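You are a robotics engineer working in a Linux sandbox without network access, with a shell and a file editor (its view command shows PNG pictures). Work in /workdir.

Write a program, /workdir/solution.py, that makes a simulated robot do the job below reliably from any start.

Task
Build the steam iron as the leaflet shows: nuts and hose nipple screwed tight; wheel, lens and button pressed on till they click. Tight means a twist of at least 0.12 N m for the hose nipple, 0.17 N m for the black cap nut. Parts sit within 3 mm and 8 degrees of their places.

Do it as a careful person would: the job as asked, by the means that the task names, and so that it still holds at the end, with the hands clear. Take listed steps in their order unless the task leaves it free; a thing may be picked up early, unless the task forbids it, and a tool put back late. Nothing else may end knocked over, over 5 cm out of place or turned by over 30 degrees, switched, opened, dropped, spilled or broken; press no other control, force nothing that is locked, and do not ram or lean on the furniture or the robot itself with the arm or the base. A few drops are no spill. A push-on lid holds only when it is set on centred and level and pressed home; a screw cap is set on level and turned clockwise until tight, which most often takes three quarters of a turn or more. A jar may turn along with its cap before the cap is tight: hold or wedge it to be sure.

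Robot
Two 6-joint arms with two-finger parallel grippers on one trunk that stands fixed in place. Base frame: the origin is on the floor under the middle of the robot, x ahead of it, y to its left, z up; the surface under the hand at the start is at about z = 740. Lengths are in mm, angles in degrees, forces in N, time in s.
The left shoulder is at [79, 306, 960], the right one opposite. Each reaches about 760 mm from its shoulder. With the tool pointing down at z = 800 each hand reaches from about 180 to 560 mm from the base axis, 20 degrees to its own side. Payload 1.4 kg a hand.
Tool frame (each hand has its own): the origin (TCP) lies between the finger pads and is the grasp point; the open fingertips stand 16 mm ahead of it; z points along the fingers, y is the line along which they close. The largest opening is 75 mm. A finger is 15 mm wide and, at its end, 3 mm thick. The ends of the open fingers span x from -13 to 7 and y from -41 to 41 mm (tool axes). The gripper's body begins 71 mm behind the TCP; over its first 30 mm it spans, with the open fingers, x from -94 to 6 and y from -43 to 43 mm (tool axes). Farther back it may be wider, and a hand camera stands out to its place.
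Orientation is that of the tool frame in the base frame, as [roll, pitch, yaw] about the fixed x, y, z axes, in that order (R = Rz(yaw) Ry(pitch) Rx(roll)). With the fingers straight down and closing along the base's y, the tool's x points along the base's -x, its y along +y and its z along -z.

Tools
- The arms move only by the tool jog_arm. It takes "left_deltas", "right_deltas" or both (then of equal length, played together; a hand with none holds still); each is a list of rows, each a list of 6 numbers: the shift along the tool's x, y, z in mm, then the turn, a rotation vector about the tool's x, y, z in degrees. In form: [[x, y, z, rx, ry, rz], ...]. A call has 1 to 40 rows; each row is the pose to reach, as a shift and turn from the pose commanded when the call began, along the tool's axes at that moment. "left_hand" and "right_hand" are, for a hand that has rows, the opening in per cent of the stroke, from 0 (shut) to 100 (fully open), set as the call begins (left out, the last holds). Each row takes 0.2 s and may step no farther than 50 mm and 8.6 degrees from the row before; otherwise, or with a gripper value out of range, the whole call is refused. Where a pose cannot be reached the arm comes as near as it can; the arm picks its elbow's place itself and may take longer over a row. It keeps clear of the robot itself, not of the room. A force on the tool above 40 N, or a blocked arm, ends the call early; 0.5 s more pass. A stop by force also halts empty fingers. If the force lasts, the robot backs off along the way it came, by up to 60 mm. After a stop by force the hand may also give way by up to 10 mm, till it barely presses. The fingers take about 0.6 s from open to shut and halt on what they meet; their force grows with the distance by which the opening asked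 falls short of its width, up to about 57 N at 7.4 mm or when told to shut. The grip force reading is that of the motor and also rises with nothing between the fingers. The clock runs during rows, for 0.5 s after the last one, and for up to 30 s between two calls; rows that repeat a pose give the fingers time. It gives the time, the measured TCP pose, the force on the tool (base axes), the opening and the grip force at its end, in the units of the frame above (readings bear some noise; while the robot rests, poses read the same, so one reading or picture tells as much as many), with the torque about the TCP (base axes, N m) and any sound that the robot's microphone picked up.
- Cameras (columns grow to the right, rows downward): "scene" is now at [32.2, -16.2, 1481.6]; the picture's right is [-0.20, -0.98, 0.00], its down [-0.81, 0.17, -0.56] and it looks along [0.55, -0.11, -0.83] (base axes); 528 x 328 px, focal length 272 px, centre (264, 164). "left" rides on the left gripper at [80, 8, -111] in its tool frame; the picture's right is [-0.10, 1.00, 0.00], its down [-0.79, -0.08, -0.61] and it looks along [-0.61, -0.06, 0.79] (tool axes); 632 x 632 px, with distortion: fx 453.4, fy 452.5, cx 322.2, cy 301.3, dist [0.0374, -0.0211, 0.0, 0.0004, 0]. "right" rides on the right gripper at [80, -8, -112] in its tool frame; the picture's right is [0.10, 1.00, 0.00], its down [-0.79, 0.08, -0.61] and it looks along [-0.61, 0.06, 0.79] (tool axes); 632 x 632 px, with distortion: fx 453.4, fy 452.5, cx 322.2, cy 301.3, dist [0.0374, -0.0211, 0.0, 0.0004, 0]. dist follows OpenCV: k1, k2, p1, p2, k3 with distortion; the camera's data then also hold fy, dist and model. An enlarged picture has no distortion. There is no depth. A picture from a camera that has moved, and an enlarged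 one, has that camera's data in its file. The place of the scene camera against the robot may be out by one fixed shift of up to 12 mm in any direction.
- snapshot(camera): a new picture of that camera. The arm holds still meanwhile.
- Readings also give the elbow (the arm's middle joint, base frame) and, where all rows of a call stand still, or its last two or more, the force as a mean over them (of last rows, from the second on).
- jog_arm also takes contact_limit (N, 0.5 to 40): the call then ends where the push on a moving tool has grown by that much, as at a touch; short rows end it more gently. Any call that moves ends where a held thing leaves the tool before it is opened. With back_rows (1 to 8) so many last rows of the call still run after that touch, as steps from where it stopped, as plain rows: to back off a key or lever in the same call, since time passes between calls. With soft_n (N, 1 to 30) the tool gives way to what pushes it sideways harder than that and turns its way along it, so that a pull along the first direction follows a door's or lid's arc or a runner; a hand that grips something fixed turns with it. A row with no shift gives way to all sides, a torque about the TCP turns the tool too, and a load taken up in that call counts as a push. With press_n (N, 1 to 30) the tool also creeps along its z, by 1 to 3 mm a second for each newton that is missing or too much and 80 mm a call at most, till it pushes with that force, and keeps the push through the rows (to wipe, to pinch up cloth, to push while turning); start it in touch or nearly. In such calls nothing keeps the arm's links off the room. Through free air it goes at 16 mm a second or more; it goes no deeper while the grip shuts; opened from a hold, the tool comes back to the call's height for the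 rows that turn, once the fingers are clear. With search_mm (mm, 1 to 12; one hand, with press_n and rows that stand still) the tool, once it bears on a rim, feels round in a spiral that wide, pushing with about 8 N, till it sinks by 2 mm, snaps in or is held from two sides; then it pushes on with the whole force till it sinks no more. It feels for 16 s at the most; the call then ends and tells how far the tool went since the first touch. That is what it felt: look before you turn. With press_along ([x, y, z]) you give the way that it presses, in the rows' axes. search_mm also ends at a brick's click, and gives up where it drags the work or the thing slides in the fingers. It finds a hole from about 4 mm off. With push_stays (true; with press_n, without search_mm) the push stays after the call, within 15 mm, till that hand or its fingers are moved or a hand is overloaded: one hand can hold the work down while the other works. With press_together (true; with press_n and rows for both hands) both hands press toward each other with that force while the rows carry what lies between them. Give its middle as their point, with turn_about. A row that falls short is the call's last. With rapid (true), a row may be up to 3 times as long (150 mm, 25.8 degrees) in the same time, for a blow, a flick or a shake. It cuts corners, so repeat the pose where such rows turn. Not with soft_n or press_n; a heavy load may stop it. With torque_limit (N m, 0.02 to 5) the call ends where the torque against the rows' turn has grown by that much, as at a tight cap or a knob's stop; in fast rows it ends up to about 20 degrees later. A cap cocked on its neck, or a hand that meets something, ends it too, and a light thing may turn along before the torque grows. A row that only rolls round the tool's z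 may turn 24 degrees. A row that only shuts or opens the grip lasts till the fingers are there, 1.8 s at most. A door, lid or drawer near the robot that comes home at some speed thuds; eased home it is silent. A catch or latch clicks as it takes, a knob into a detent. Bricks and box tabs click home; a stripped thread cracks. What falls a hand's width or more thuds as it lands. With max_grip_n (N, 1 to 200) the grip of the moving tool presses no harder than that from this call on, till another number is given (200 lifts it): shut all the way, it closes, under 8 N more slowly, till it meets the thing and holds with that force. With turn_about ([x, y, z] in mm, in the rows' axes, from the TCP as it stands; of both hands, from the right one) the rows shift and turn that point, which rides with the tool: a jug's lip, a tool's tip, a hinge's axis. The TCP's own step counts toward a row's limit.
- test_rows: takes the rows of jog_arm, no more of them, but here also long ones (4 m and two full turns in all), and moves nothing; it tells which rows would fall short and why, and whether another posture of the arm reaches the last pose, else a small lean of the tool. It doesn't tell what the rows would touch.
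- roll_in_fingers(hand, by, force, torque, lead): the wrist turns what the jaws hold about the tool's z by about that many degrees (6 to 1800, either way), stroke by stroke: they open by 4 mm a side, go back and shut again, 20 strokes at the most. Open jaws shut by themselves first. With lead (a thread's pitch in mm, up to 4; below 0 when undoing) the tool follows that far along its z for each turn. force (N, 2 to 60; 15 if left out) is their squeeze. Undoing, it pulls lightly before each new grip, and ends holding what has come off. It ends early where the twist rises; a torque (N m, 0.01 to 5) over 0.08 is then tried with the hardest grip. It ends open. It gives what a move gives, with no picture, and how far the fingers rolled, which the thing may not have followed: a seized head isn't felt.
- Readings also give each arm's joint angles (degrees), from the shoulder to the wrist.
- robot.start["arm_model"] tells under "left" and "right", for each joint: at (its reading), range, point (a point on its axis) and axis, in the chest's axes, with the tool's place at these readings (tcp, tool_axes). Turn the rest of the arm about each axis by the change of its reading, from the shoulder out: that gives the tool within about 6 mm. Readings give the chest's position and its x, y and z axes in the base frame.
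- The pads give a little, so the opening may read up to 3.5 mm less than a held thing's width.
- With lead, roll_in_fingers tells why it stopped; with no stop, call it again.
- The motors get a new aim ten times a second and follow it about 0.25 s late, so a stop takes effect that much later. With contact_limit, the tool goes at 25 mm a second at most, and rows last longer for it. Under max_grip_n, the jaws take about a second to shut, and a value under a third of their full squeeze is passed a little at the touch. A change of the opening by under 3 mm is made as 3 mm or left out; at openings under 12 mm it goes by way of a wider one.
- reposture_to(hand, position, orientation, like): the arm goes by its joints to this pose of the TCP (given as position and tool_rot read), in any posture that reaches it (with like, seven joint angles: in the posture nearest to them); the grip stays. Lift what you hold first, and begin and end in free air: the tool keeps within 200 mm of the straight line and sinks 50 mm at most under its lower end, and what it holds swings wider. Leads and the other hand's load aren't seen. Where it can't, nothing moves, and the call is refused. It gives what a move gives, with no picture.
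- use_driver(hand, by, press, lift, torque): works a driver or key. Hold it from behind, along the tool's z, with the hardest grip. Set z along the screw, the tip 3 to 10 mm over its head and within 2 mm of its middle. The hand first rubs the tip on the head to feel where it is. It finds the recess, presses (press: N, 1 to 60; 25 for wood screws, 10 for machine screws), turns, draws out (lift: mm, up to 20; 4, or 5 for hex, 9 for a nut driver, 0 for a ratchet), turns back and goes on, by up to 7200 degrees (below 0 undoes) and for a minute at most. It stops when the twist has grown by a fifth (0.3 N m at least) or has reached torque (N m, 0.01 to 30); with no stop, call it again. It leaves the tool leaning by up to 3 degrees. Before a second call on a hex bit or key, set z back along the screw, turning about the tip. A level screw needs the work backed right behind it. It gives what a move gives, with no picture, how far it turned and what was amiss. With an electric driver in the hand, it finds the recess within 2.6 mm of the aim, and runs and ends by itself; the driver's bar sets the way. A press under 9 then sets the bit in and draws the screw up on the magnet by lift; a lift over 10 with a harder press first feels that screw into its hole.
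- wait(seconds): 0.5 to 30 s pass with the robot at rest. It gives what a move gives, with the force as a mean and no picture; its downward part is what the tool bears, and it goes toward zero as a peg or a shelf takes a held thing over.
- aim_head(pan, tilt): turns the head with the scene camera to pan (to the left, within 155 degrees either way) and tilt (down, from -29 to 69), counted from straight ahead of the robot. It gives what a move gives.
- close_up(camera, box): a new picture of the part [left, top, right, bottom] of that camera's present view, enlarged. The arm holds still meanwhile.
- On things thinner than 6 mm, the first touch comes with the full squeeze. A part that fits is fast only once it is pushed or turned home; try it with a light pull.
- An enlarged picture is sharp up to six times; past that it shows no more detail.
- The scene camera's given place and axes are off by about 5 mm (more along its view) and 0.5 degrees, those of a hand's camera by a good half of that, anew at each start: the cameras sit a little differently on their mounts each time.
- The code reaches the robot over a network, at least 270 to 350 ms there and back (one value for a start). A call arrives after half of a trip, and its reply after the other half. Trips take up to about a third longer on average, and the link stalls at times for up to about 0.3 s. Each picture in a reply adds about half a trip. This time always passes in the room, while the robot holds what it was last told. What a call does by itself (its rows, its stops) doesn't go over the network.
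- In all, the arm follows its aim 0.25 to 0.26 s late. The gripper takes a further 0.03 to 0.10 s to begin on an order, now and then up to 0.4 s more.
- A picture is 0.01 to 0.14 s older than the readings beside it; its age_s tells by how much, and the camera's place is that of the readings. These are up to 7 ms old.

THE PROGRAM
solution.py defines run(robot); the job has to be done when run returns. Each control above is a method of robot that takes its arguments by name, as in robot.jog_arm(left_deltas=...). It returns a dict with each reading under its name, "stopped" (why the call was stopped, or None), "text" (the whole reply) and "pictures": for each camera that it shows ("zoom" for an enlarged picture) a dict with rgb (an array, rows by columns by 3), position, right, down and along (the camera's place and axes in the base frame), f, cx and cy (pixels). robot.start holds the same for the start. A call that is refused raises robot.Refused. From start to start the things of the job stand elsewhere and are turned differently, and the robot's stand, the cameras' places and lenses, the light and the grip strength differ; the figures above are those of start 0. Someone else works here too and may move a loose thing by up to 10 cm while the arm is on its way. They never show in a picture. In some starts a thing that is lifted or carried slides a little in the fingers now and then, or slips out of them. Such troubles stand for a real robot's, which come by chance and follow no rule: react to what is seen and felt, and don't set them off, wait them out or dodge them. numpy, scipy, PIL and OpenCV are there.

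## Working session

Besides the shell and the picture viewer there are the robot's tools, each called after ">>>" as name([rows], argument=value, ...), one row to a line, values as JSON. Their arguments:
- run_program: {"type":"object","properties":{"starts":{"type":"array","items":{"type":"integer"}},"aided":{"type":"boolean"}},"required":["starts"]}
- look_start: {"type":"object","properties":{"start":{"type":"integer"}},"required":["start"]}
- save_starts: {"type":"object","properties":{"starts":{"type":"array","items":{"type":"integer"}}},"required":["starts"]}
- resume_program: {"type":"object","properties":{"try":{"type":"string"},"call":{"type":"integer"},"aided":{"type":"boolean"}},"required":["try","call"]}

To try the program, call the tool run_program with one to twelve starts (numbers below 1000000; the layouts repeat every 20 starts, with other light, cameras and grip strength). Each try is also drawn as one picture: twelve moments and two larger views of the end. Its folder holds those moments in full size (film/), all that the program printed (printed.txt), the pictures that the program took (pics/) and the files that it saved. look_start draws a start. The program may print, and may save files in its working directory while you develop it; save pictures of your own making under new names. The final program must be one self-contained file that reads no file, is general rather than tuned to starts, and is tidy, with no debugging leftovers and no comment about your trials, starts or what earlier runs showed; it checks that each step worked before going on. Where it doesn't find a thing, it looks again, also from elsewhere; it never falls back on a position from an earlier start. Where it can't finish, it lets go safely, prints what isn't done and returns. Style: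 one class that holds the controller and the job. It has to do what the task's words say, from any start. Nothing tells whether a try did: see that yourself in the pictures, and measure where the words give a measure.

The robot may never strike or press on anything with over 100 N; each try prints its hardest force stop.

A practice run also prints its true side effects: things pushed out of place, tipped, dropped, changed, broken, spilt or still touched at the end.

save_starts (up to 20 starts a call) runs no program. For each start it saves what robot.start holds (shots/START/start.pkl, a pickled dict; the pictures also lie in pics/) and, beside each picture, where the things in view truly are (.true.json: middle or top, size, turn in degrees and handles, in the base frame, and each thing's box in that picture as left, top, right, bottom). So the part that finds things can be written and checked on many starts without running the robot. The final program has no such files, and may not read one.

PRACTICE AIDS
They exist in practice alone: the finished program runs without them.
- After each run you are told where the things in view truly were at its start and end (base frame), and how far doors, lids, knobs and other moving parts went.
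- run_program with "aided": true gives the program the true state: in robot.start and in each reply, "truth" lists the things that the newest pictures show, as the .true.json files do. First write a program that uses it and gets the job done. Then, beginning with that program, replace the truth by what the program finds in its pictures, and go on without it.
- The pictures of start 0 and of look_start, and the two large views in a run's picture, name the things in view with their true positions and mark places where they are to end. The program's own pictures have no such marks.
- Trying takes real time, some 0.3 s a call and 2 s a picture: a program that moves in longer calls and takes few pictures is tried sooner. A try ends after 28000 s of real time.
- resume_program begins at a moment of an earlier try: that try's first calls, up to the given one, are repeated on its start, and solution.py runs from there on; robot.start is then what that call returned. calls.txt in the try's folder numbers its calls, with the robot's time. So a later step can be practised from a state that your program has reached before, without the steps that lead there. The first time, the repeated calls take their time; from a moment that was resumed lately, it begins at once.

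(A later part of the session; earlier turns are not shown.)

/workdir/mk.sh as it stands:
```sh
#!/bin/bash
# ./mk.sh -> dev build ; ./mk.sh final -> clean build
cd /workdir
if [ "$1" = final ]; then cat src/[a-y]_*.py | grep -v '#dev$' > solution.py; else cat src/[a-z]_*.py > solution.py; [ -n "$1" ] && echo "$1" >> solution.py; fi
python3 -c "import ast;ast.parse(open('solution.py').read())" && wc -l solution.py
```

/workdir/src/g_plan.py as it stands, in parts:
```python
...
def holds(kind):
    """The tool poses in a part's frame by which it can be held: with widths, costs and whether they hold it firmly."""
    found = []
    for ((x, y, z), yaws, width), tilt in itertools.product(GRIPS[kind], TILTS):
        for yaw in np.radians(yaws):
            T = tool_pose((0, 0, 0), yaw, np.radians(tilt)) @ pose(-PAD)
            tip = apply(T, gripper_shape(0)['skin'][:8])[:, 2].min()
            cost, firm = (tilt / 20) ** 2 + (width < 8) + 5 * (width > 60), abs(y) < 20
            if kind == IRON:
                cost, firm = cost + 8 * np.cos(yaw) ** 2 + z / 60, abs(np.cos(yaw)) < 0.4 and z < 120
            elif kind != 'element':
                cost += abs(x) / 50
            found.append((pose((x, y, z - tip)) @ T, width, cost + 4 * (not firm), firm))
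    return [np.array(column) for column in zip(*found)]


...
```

```bash
cd /workdir && sed -n 430,850p src/h_robot.py
```

```text
        """By hand, pose of the iron, hold and spin: the cost of putting a step's part on."""
        tools, costs, _ = seatings(index)
        able = np.isfinite(costs)
        low = irons[:, None] @ tools[able]
        high = lifted(low, CLEAR - STEPS[index][1][2])
        body = (low[..., 0, :] @ np.c_[cuboid((-94, 108), (-40, 40), (-110,)), np.ones(4)].T).min(-1)
        result = {hand: np.full((len(irons), *costs.shape), np.inf) for hand in SIDE}
        for hand in SIDE:
            result[hand][:, able] = np.where(body > 180, costs[able], np.inf) + self.effort(hand, low) + self.effort(hand, high)
        return result

    def choose_station(self):
        """The place of the iron at which the remaining steps are done with the least strain."""
        now, world = self.where(IRON), self.world(self.assembly())
        places = [self.edge @ level((x, y - self.edge[1, 3], 0), np.radians(yaw))
                  for x in range(55, 240, 20) for y in range(-240, 241, 20) for yaw in range(-180, 180, 15)]
        places = np.array([now] + [T for T in places if apply(inverse(self.edge) @ T, SHAPES[IRON]['skin'])[:, 0].min() > -8
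                                   and clearance(SHAPES[IRON], T, world, 15) >= 15])
        total = np.array([0] + [2 + 0.3 * abs(wrap(yaw_of(T) - yaw_of(now))) for T in places[1:]])
        for index in range(self.done, len(STEPS)):
            kind, putting = STEPS[index][0], self.puttings(index, places)
            ways = [8 + (holds(kind)[2] + putting[hand].min(2)).min(1) for hand in SIDE]
            for name in [name for name in self.loose() if kind_of(name) == kind][:1]:
                ways += [(taking.min(1) + putting[hand].min(2)).min(1) for hand, taking in self.takings(name).items()]
            total += np.min(ways, 0).clip(None, 60)
            if kind in TIGHT:
                total += 20 / (0.3 + np.max([(putting[hand][:, 0] < 4).sum(1) for hand in SIDE], 0))
        self.log('station cost', total[0], total.min())  #dev
        return places[total.argmin()]

    def choose_way(self, name):
        """The cost, hand, hold and spin for taking a part straight to its seat."""
        taking, putting = self.takings(name), self.puttings(self.done, self.where(IRON)[None])
        totals = {hand: taking[hand] + putting[hand][0].min(1)[:, None] for hand in SIDE}
        return min((total.min(), hand, *np.unravel_index(total.argmin(), total.shape)) for hand, total in totals.items())

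    def choose_stop(self, name, taking):
        """The cost, hand, hold and place for setting a part down on the bare table, on its way to its seat."""
        kind, shape, now = kind_of(name), self.shapes[name], self.where(name)
        grips, widths, costs, _ = holds(kind)
        world, putting = self.world([name]), self.puttings(self.done, self.where(IRON)[None])
        places = [level((x, y, self.floor((x, y, 0))), yaw) for x in range(240, 620, 30) for y in range(-630, 631, 30)
                  for yaw in np.radians(range(0, 360, 20) if kind in LONG else [0])]
        places = np.array([T for T in places if lies_on(self.bare, apply(T, shape['skin'][::5])) and clearance(shape, T, world, 22) >= 22])
        places = places.reshape(-1, 1, 4, 4) @ spins(kind)
        tools = places[:, None] @ grips[:, None]
        efforts = {hand: self.effort(hand, tools) + self.effort(hand, lifted(tools, 50)) for hand in SIDE}
        onward = np.min([(efforts[hand].min(2) + costs + putting[hand][0].min(1)).min(1) for hand in SIDE], 0)
        onward += np.linalg.norm(places[:, 0, :2, 3] - now[:2, 3], axis=1) / 300
        best = (np.inf,)
        for hand in SIDE:
            totals = onward[:, None, None] + taking[hand][:, None] + efforts[hand]
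            for place, hold, spin in zip(*np.unravel_index(np.argsort(totals, None)[:300], totals.shape)):
                if totals[place, hold, spin] < best[0]:
                    room = crowding(tools[place, hold, spin], opening_for(widths[hold], 5.5), world, TABLE)
                    best = min(best, (totals[place, hold, spin] + room, hand, hold, places[place, spin]), key=lambda way: way[0])
        return best

    # ------------------------------------------------------------------------- carrying

    def take(self, hand, name, hold, spin):
        """Grips a part that stands on the table or in a tray."""
        kind = kind_of(name)
        grip, width = holds(kind)[0][hold], holds(kind)[1][hold]
        self.frames[name] = (None, self.where(name) @ spins(kind)[spin])
        rise = self.shapes[name]['skin'][:, 2].max() + 22 - grip[2, 3]

        def above():
            T, G = self.where(name) @ grip, self.error_slopes(hand)[:3]
            return self.aloft(hand, T, T[2, 3] + rise + min(3 * np.sqrt(np.trace(G @ self.error_doubt[hand] @ G.T)), 60))

        self.travel(hand, above(), opening_for(width, 5.5))
        for _ in range(3):
            self.find(hand, [name], self.where(name)[:3, 3] if kind == 'washer' else None)
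            if span(gap(self.tool(hand), above())) < 16:
                break
            self.move(hand, above())
        goal, floor = self.where(name) @ grip, self.floor(self.where(name)[:3, 3])
        goal = lifted(goal, max(floor - 0.5 - apply(goal, gripper_shape(0)['skin'][:8])[:, 2].min(), 0))
        path = [self.aloft(hand, goal, z) for z in goal[2, 3] + np.linspace(rise, 0, 12)]
        self.move(hand, path[0], speed=14.0)
        self.settle(hand, path[0], 2.5, PAD)
        self.follow(hand, path, speed=14.0)
        self.settle(hand, goal, 1.4, PAD)
        if self.tool(hand)[2, 3] > goal[2, 3] + 4:
            raise RuntimeError('the fingers did not get down to the %s' % kind)
        self.set_fingers(hand, 0)
        if not max(width - 4, 1.5) < self.width(hand) < width + 2.5:
            raise RuntimeError('the %s was missed' % kind)
        self.hold, self.unladen[hand] = hold, (self.friction[hand].copy(), self.friction_doubt[hand].copy())
        self.friction_doubt[hand][1:5, 1, 1] += np.radians(0.7) ** 2 * (kind in LONG)
        slid = (inverse(self.where(name) @ grip) @ self.tool(hand))[:3, 3] * [1, 0, 1]
        self.add(name, hand, inverse(grip @ pose(slid)), carried_doubt(grip, spread(1.5, 0.3, 1.5, 0.8, 3, 0.8)))

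    def set_down(self, hand, name, place):
        """Lowers a held part to a place on the table, and lets go of it."""
        self.move(hand, self.aloft(hand, lifted(place, -2) @ inverse(self.frames[name][1]), 0), speed=6.0, learn=False)
        self.open_fingers(hand, opening_for(self.width(hand), 12 if name == IRON else 6))
        self.add(name, None, place, spread(6, 6, 0, 0, 0, 5 * (kind_of(name) in LONG)))
        self.rise(hand, place[2, 3] + self.shapes[name]['skin'][:, 2].max() + 40)

    def stop_over(self, hand, name, place):
        """Carries a held part to a place on the table."""
        self.travel(hand, lifted(place, 35) @ inverse(self.frames[name][1]))
        self.look(hand, [name])
        self.settle(hand, lifted(place, 35) @ inverse(self.frames[name][1]), 4.0, PAD)
        self.set_down(hand, name, place)
        self.find(hand, [name])

    def fetch(self, name):
        """Takes a part up, by way of a stop on the table if that spares the arms much strain."""
        for stops in range(3):
            cost, hand, hold, spin = self.choose_way(name)
            self.log('way', name, cost, hand, hold, spin)  #dev
            if cost > 9 and stops < 2:
                taking = self.takings(name)
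                detour = self.choose_stop(name, {hand: taking[hand].min(1) for hand in SIDE})
                self.log('stop', *detour[:3], detour[-1][:2, 3] if len(detour) > 1 else '')  #dev
                if detour[0] + 4 < cost:
                    _, hand, hold, place = detour
                    self.take(hand, name, hold, taking[hand][hold].argmin())
                    self.stop_over(hand, name, place)
                    continue
            if np.isfinite(cost):
                return self.take(hand, name, hold, spin)
        raise RuntimeError('the %s cannot be brought to its seat' % kind_of(name))

    def shift_iron(self):
        """Takes the iron by a stud to where it is built best, in as many goes as the arms need."""
        goal, (grips, _, _, firm) = self.choose_station(), holds(IRON)
        for _ in range(5):
            now = self.where(IRON)
            if span(gap(now, goal)) < 18:
                return
            taking, world, ways = self.takings(IRON), self.world(self.assembly()), [(np.inf,)]
            swing = wrap(yaw_of(goal) - yaw_of(now))
            for share, turning in itertools.product((1, 0.75, 0.5, 0.3), (swing, swing - np.copysign(2 * np.pi, swing))):
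                path = np.array([level(now[:3, 3] + s * (goal - now)[:3, 3], yaw_of(now) + s * turning)
                                 for s in np.linspace(0, share, 25)])
                if clearance(SHAPES[IRON], path[-1], world, 8) < 8:
                    continue
                for lift, hand in itertools.product((3, 30, 75), SIDE):
                    if min(clearance(SHAPES[IRON], lifted(T, max(lift - 15, 0)), world, 8) for T in path[2:]) >= 8:
                        costs = taking[hand][:, 0] + self.effort(hand, lifted(path, lift)[:, None] @ grips).max(0)
                        costs[(firm & (self.done < 7)) != (lift > 3)] = np.inf
                        ways.append((costs.min() + 14 * (1 - share) + abs(turning) + lift / 25, hand, costs.argmin(), lift, path))
            way = min(ways, key=lambda way: way[0])
            self.log('shift', *way[:4])  #dev
            if not np.isfinite(way[0]):
                return
            _, hand, hold, lift, path = way
            self.take(hand, IRON, hold, 0)
            tools = lifted(path @ grips[hold], lift)
            self.move(hand, tools[0], speed=14.0)
            self.settle(hand, tools[0], 4.0, PAD)
            self.follow(hand, tools, speed=25.0 if lift > 3 else 10.0)
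            self.set_down(hand, IRON, path[-1])
            if not self.look(hand, [IRON]):
                self.survey()

    # ------------------------------------------------------------------------- putting together

    def seat(self):
        """This step's seat on the iron, shifted with the part that guides it."""
        kind, seat, entry, _ = STEPS[self.done]
        for name in self.assembly():
            if kind_of(name) == GUIDES.get(kind):
                T = self.frames[name][1]
                return np.r_[apply(T, (*seat[:2], entry - T[2, 3]))[:2], seat[2]]
        return np.array(seat, float)

    def height(self, name):
        """How high the foot of a part is above this step's seat; of a long one, at its higher end."""
        ends = spots((-STUD_X, STUD_X) if kind_of(name) in LONG else (0,), (0,), 0)
        parent, T = self.frames[name]
        if parent in SIDE:
            T = inverse(self.where(IRON)) @ self.tool(parent) @ T
        return apply(T, ends)[:, 2].max() - STEPS[self.done][1][2]

    def mount(self, hand, name):
        """Brings a held part over its seat, lines it up by sight and puts it on."""
        kind, seat, entry, ending = STEPS[self.done]
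        costs = self.puttings(self.done, self.where(IRON)[None])[hand][0, self.hold]
        spin, long, way_in = costs.argmin(), kind in LONG, entry - seat[2]
        if not np.isfinite(costs[spin]):
            raise RuntimeError('the seat of the %s is out of reach' % kind)

        def at(height, shift=(0, 0)):
            return self.where(IRON) @ pose(self.seat() + (*shift, height)) @ spins(kind)[spin] @ inverse(self.frames[name][1])

        def mouth():
            return apply(self.frames[name][1], (0, 0, STUD_TOP - entry if kind == 'cover' else 0))

        def watch():
            self.find(hand, [name] if kind in ASIDE else [IRON, name], apply(self.tool(hand), mouth()), 1.8 if long else 3.0)

        def gone_in():
            watch()
            self.log('entered', kind, way_in - self.height(name), gap(at(depth), self.tool(hand)))  #dev
            if way_in - self.height(name) > (4.5 if ending == 'slide' else 2.5):
                return True
            self.relax(hand)
            return self.snapped

        top, aside = CLEAR - seat[2], ASIDE.get(kind, 0)
        self.travel(hand, min(at(top, (0, aside)), at(top, (0, -aside)), key=lambda T: self.effort(hand, T)))
        self.find(hand, [IRON, name])
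        self.move(hand, at(top), speed=25.0)
        if top > way_in + 30:
            self.settle(hand, at(top), 2.5, mouth(), long)
        depth, self.snapped = max(way_in - 12, -2), False
        for attempt, shift in enumerate(TRIALS):
            self.move(hand, swung(hand, at(way_in, shift), 6), speed=14.0)
            for tolerance in (1.2, 0.55, 0.55, 0.7, 0.9)[attempt > 0:]:
                self.settle(hand, swung(hand, at(way_in, shift), 6), tolerance, mouth(), long, True)
                watch()
                miss = np.linalg.norm(self.miss(hand, swung(hand, at(way_in, shift), 6), mouth(), long, True)[0])
                self.log('hover', kind, miss)  #dev
                if miss < min(tolerance + 0.25, 0.8):
                    break
            start = self.tool(hand)
            arc = [swung(hand, start, rise) for rise in np.linspace(0, at(way_in - 2)[2, 3] - start[2, 3], 4)]
            self.follow(hand, arc + line(arc[-1], at(depth)), speed=3.0, learn=False)
            if gone_in():
                break
            if attempt % 3 == 2 or ending == 'push':
                self.push(hand, 8, search_mm=4)
                self.move(hand, at(depth), speed=3.0, learn=False)
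                if gone_in():
                    break
        else:
            raise RuntimeError('the %s did not go on' % kind)
        if ending == 'slide':
            drop = seatings(self.done)[2][self.hold, spin]
            self.move(hand, at(drop - 1), speed=5.0, learn=False, contact_limit=22)
            if self.height(name) > drop + 6:
                raise RuntimeError('the %s did not slide down' % kind)
        elif ending != 'lay':
            self.push(hand, {'snap': 10 if self.snapped else 24, 'push': 16, 'screw': 4}[ending])
        self.log('seated', kind, self.height(name), self.snapped)  #dev
        place = pose(self.seat() + UP * (ending == 'screw') * self.height(name)) @ spins(kind)[spin]
        self.forget(name)
        self.add(name, IRON, place, spread(0.5, 0.5, 1.2, 0.2, 0.2, 0.6 * long))
        self.open_fingers(hand, opening_for(self.width(hand) + 1, 3.5))

    def sweep(self, hand, name, point, width):
        """The longest clockwise run of yaws at which an upright tool fits about a point of a part on the iron."""
        centre, world = apply(self.where(name), point), self.world([name])
        yaws = bearing(hand, centre) + np.radians(np.arange(120, -121, -7.5))
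        tools = np.array([tool_pose(centre, yaw) for yaw in yaws])
        return yaws[longest_run([effort < 2.5 and effort + crowding(T, width, world, TABLE) < 3.5
                                 for T, effort in zip(tools, self.effort(hand, tools))])]

    def come_to(self, name, point, width):
        """Brings the fingers of the hand that can turn most about a point of a part there; gives it and its yaws."""
        sweeps = {hand: self.sweep(hand, name, point, width) for hand in SIDE}
        hand = max(SIDE, key=lambda hand: len(sweeps[hand]) * (1 if hand in self.parked else 1.4))
        if not len(sweeps[hand]):
            raise RuntimeError('the %s cannot be reached on the iron' % kind_of(name))

        def goal(height):
            T = tool_pose(apply(self.where(name), point), np.median(sweeps[hand]))
            return self.aloft(hand, T, T[2, 3] + height)

        if np.linalg.norm(gap(self.tool(hand), goal(0))[:3]) > 6 or lean_of(self.tool(hand)) < np.radians(175):
            self.travel(hand, goal(TABLE + CLEAR + 25 - goal(0)[2, 3]), width)
            for height in (25, 0):
                self.find(hand, [IRON])
                self.move(hand, goal(height), speed=14.0)
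                self.settle(hand, goal(height), 1.2, PAD)
        return hand, sweeps[hand]

    def tighten(self, name):
        """Turns a part clockwise till it resists with more than the twist that is asked, also in a new grip."""
        kind = kind_of(name)
        point, width = holds(kind)[0][0][:3, 3], holds(kind)[1][0]
        hand, yaws = self.come_to(name, point, opening_for(width, 4))
        if len(yaws) < 5:
            raise RuntimeError('there is no room to turn the %s' % kind)

        def tools():
            return np.array([tool_pose(apply(self.where(name), point), yaw) for yaw in yaws])

        squeeze, resisted = 5.5, False
        for _ in range(450 // len(yaws)):
            here = np.argmin([span(gap(self.tool(hand), T)) for T in tools()])
            back = paced(hand, self.aim(hand, [self.tool(hand), *tools()[here::-1]]), 46.0, 3.0)
            self.drive(hand, [self.angles[hand]] * 4 + back, opening_for(width, 4))
            self.doubts[IRON] = self.doubts[IRON] + spread(1, 1, 0, 0, 0, 1)
            self.doubts[name] = self.doubts[name] + spread(0, 0, 0.6, 0, 0, 0)
            self.find(hand, [IRON, name])
            self.settle(hand, tools()[0], 1.2, PAD)
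            self.set_fingers(hand, width - squeeze)
            goals, twists = self.aim(hand, lifted(tools(), -2)), []
            for stage in np.split(goals, range(4, len(goals) - 2, 6)):
                reply = self.drive(hand, list(stage), learn=False)
                if reply['stopped'] or self.width(hand) < width - 3:
                    raise RuntimeError('the fingers lost the %s' % kind)
                twists.append(reply[hand + '_ft_torque'][2] - WRIST_DRAG)
                if twists[-1] > TIGHT[kind]:
                    break
            self.log('stroke', kind, 7.5 * len(yaws), 'h', self.height(name), np.array(twists) + WRIST_DRAG, 'lag', np.degrees(stage[-1] - self.angles[hand])[5], 'w', self.width(hand), reply[hand + '_gripper_force'])  #dev
            if resisted and twists[0] > TIGHT[kind]:
                self.open_fingers(hand, opening_for(width, 4))
                return hand
            resisted = twists[-1] > TIGHT[kind]
            if np.median(twists) > 0.03:
                squeeze = 9.0
        raise RuntimeError('the %s did not get tight' % kind)

    def tamp(self, name):
        """Presses on a part with the tips of the shut fingers."""
        point = (24 * (kind_of(name) in LONG), 0, self.shapes[name]['skin'][:, 2].max() + 20)
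        hand, _ = self.come_to(name, point, 0)
        self.push(hand, 30 if STEPS[self.done][3] == 'snap' else 15)
        return hand

    def inspect(self, hand, name):
        """Draws back and looks at a part on its seat, from a second place if need be."""
        self.rise(hand, TABLE + CLEAR + 20)
        T = self.tool(hand)
        for back in (0, 50):
            if back:
                self.move(hand, self.aloft(hand, pose(-back * unit(T[:3, 0] * [1, 1, 0])) @ T, T[2, 3] + 20))
            self.doubts[name] = self.doubts[name] + spread(0, 0, 1, 0, 0, 0)
            if self.look(hand, [IRON, name], self.where(name)[:3, 3], 1.8 if kind_of(name) in LONG else 3.0):
                self.log('check', name, self.height(name), self.frames[name][1][:2, 3] - STEPS[self.done][1][:2], self.snapped)  #dev
                return
        if self.look(hand, [IRON]):
            self.forget(name)
        raise RuntimeError('the %s is not seen on its seat' % kind_of(name))

    def do_step(self):
        """Does what is still to be done for the present step, and checks it."""
        kind, seat, _, ending = STEPS[self.done]
        if self.done == 0 and not any(map(self.carried, SIDE)) or not self.seat_in_reach():
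            self.shift_iron()
        name = self.part_for(self.done)
        if self.frames[name][0] is None:
            self.fetch(name)
        hand = self.frames[name][0]
        if hand in SIDE:
            self.mount(hand, name)
        elif ending != 'screw':
            hand = self.tamp(name)
        if ending == 'screw':
            hand = self.tighten(name)
        for remedy in (None, self.tamp, self.tamp):
            hand = remedy(name) if remedy else hand
            self.inspect(hand, name)
            if self.height(name) < 3.5 and (self.snapped or ending != 'snap'):
                T = self.frames[name][1]
                place = level(seat + np.r_[(T[:2, 3] - seat[:2]).clip(-1.5, 1.5), 0], yaw_of(T))
                return self.add(name, IRON, place, spread(0.7, 0.7, 0.3, 0.1, 0.1, 0.5 * (kind in LONG)))
        raise RuntimeError('the %s is not home' % kind)

    def seat_in_reach(self):
        putting = self.puttings(self.done, self.where(IRON)[None])
        return any(map(self.carried, SIDE)) or np.isfinite(list(putting.values())).any()

    # ------------------------------------------------------------------------- the job

    def free_hands(self):
        """Opens the hands that hold no loose part, and sets the iron down if it is held."""
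        for hand in SIDE:
            for name in self.carried(hand):
                self.frames[hand] = (None, self.tool(hand))
                if name == IRON:
                    self.set_down(hand, IRON, level([*self.where(IRON)[:2, 3], TABLE], yaw_of(self.where(IRON))))
                elif self.width(hand) < 2:
                    self.forget(name)
            if hand not in self.parked and not self.carried(hand):
                self.open_fingers(hand, opening_for(self.width(hand), 4))

    def put_aside(self):
        """Sets what is held down on the table."""
        for hand in SIDE:
            for name in self.carried(hand):
                taking = {other: np.full(len(holds(kind_of(name))[0]), np.inf) for other in SIDE}
                taking[hand][self.hold] = 0
                way = self.choose_stop(name, taking)
                if np.isfinite(way[0]):
                    self.stop_over(hand, name, way[-1])

    def build(self):
        """Goes through the steps; after a setback it takes stock anew and tries again."""
        setbacks = 0
        self.prepare()
        while self.done < len(STEPS) and setbacks < 7:
            try:
                if setbacks or IRON not in self.shapes:
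                    self.free_hands()
                    if setbacks in (3, 5):
                        self.doubt_readings()
                    self.survey()
                    if setbacks and setbacks % 2 == 0:
                        self.put_aside()
                self.begin()  #dev
                self.do_step()
                self.done, setbacks = self.done + 1, 0
            except (RuntimeError, self.robot.Refused) as trouble:
                print('Setback:', trouble)
                self.log('SETBACK', self.done, trouble)  #dev
                setbacks += 1
        for action in (self.free_hands, self.put_aside, *(functools.partial(self.park, hand) for hand in sorted(set(SIDE) - self.parked))):
            with contextlib.suppress(RuntimeError, self.robot.Refused):
                action()
        left = [step[0] for step in STEPS[self.done:]]
        print('Not done: ' + ', '.join(left) if left else 'The iron is built.')

    def prepare(self):
        for hand in SIDE:
            self.find_mount(hand)


def run(robot):
    IronBuilder(robot).build()
```

```bash
cd /workdir && sed -i 's/5 \* (width > 60), abs(y) < 20/5 * (width > 60), abs(y) < 25/' src/g_plan.py && ./mk.sh && time python3 dev/offline.py 0 6 13 15
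```

```text
1932 solution.py
0 19 edge 314.0 [ 512. -137.] -157.0 -> [369. -60.] -90.0 t 2.9 12.8
    elem:infL0[stop 5.2 ('left', np.int64(4)) [540.   0.] 4s] plat:2.9L-13 fuse:1.1L13 ther:4.9L-44 spac:0.6L13 spac:2.8L13 cove:infL0[stop 10.1 ('right', np.int64(26)) [ 510. -180.] 3s] whee:0.5L-13 lens:0.8L0 nipp:0.1R0 post:0.0R0 post:0.0R0 hand:0.4R0 wash:1.5R0 wash:1.2R0 nut:0.2L0 nut:1.6R-24 butt:0.8L0
13 19 edge 315.0 [494.  38.] 5.0 -> [370.   0.] -90.0 t 2.4 8.3
    elem:infL0[stop 4.7 ('left', np.int64(3)) [540.  30.] 4s] plat:2.9L-13 fuse:0.7L0 ther:9.6L-55[stop 11.7 ('left', np.int64(15)) [540. 390.] 0s] spac:0.6L13 spac:0.9L13 cove:infL0[stop 11.8 ('right', np.int64(55)) [ 510. -480.] 3s] whee:0.5L-13 lens:0.8L0 nipp:0.3R0 post:0.4R-13 post:0.0R0 hand:0.4R-13 wash:1.7R-13 wash:1.3R0 nut:0.1L0 nut:0.6L-13 butt:0.8L0
15 19 edge 190.0 [361. -35.] -65.0 -> [306.  60.] -90.0 t 2.3 10.1
    elem:2.6L0 plat:2.9L-13 fuse:0.7L0 ther:1.3L0 spac:0.5L13 spac:0.6L13 cove:2.2R-13 whee:0.5L-13 lens:0.8L0 nipp:0.1R0 post:0.5R-13 post:0.0R0 hand:0.4R-13 wash:2.3R13 wash:2.2R13 nut:0.5L0 nut:0.5L0 butt:0.8L0
6 19 edge 373.0 [ 585. -109.] -138.0 -> [428. -80.] -90.0 t 2.3 11.4
    elem:infL0[stop 10.0 ('left', np.int64(5)) [570.   0.] 4s] plat:5.5L-35 fuse:7.1L-50 ther:infL0[stop inf ()  0s] spac:2.6L13 spac:4.7L-35 cove:infL0[stop inf ()  3s] whee:1.8L-24 lens:1.4L-13 nipp:2.5R13 post:0.4R-13 post:0.0R0 hand:1.6R0 wash:1.7R-13 wash:1.2R0 nut:1.3L13 nut:3.2L-35 butt:1.5L-13
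real	1m16.863s
user	1m16.304s
sys	0m1.488s
```

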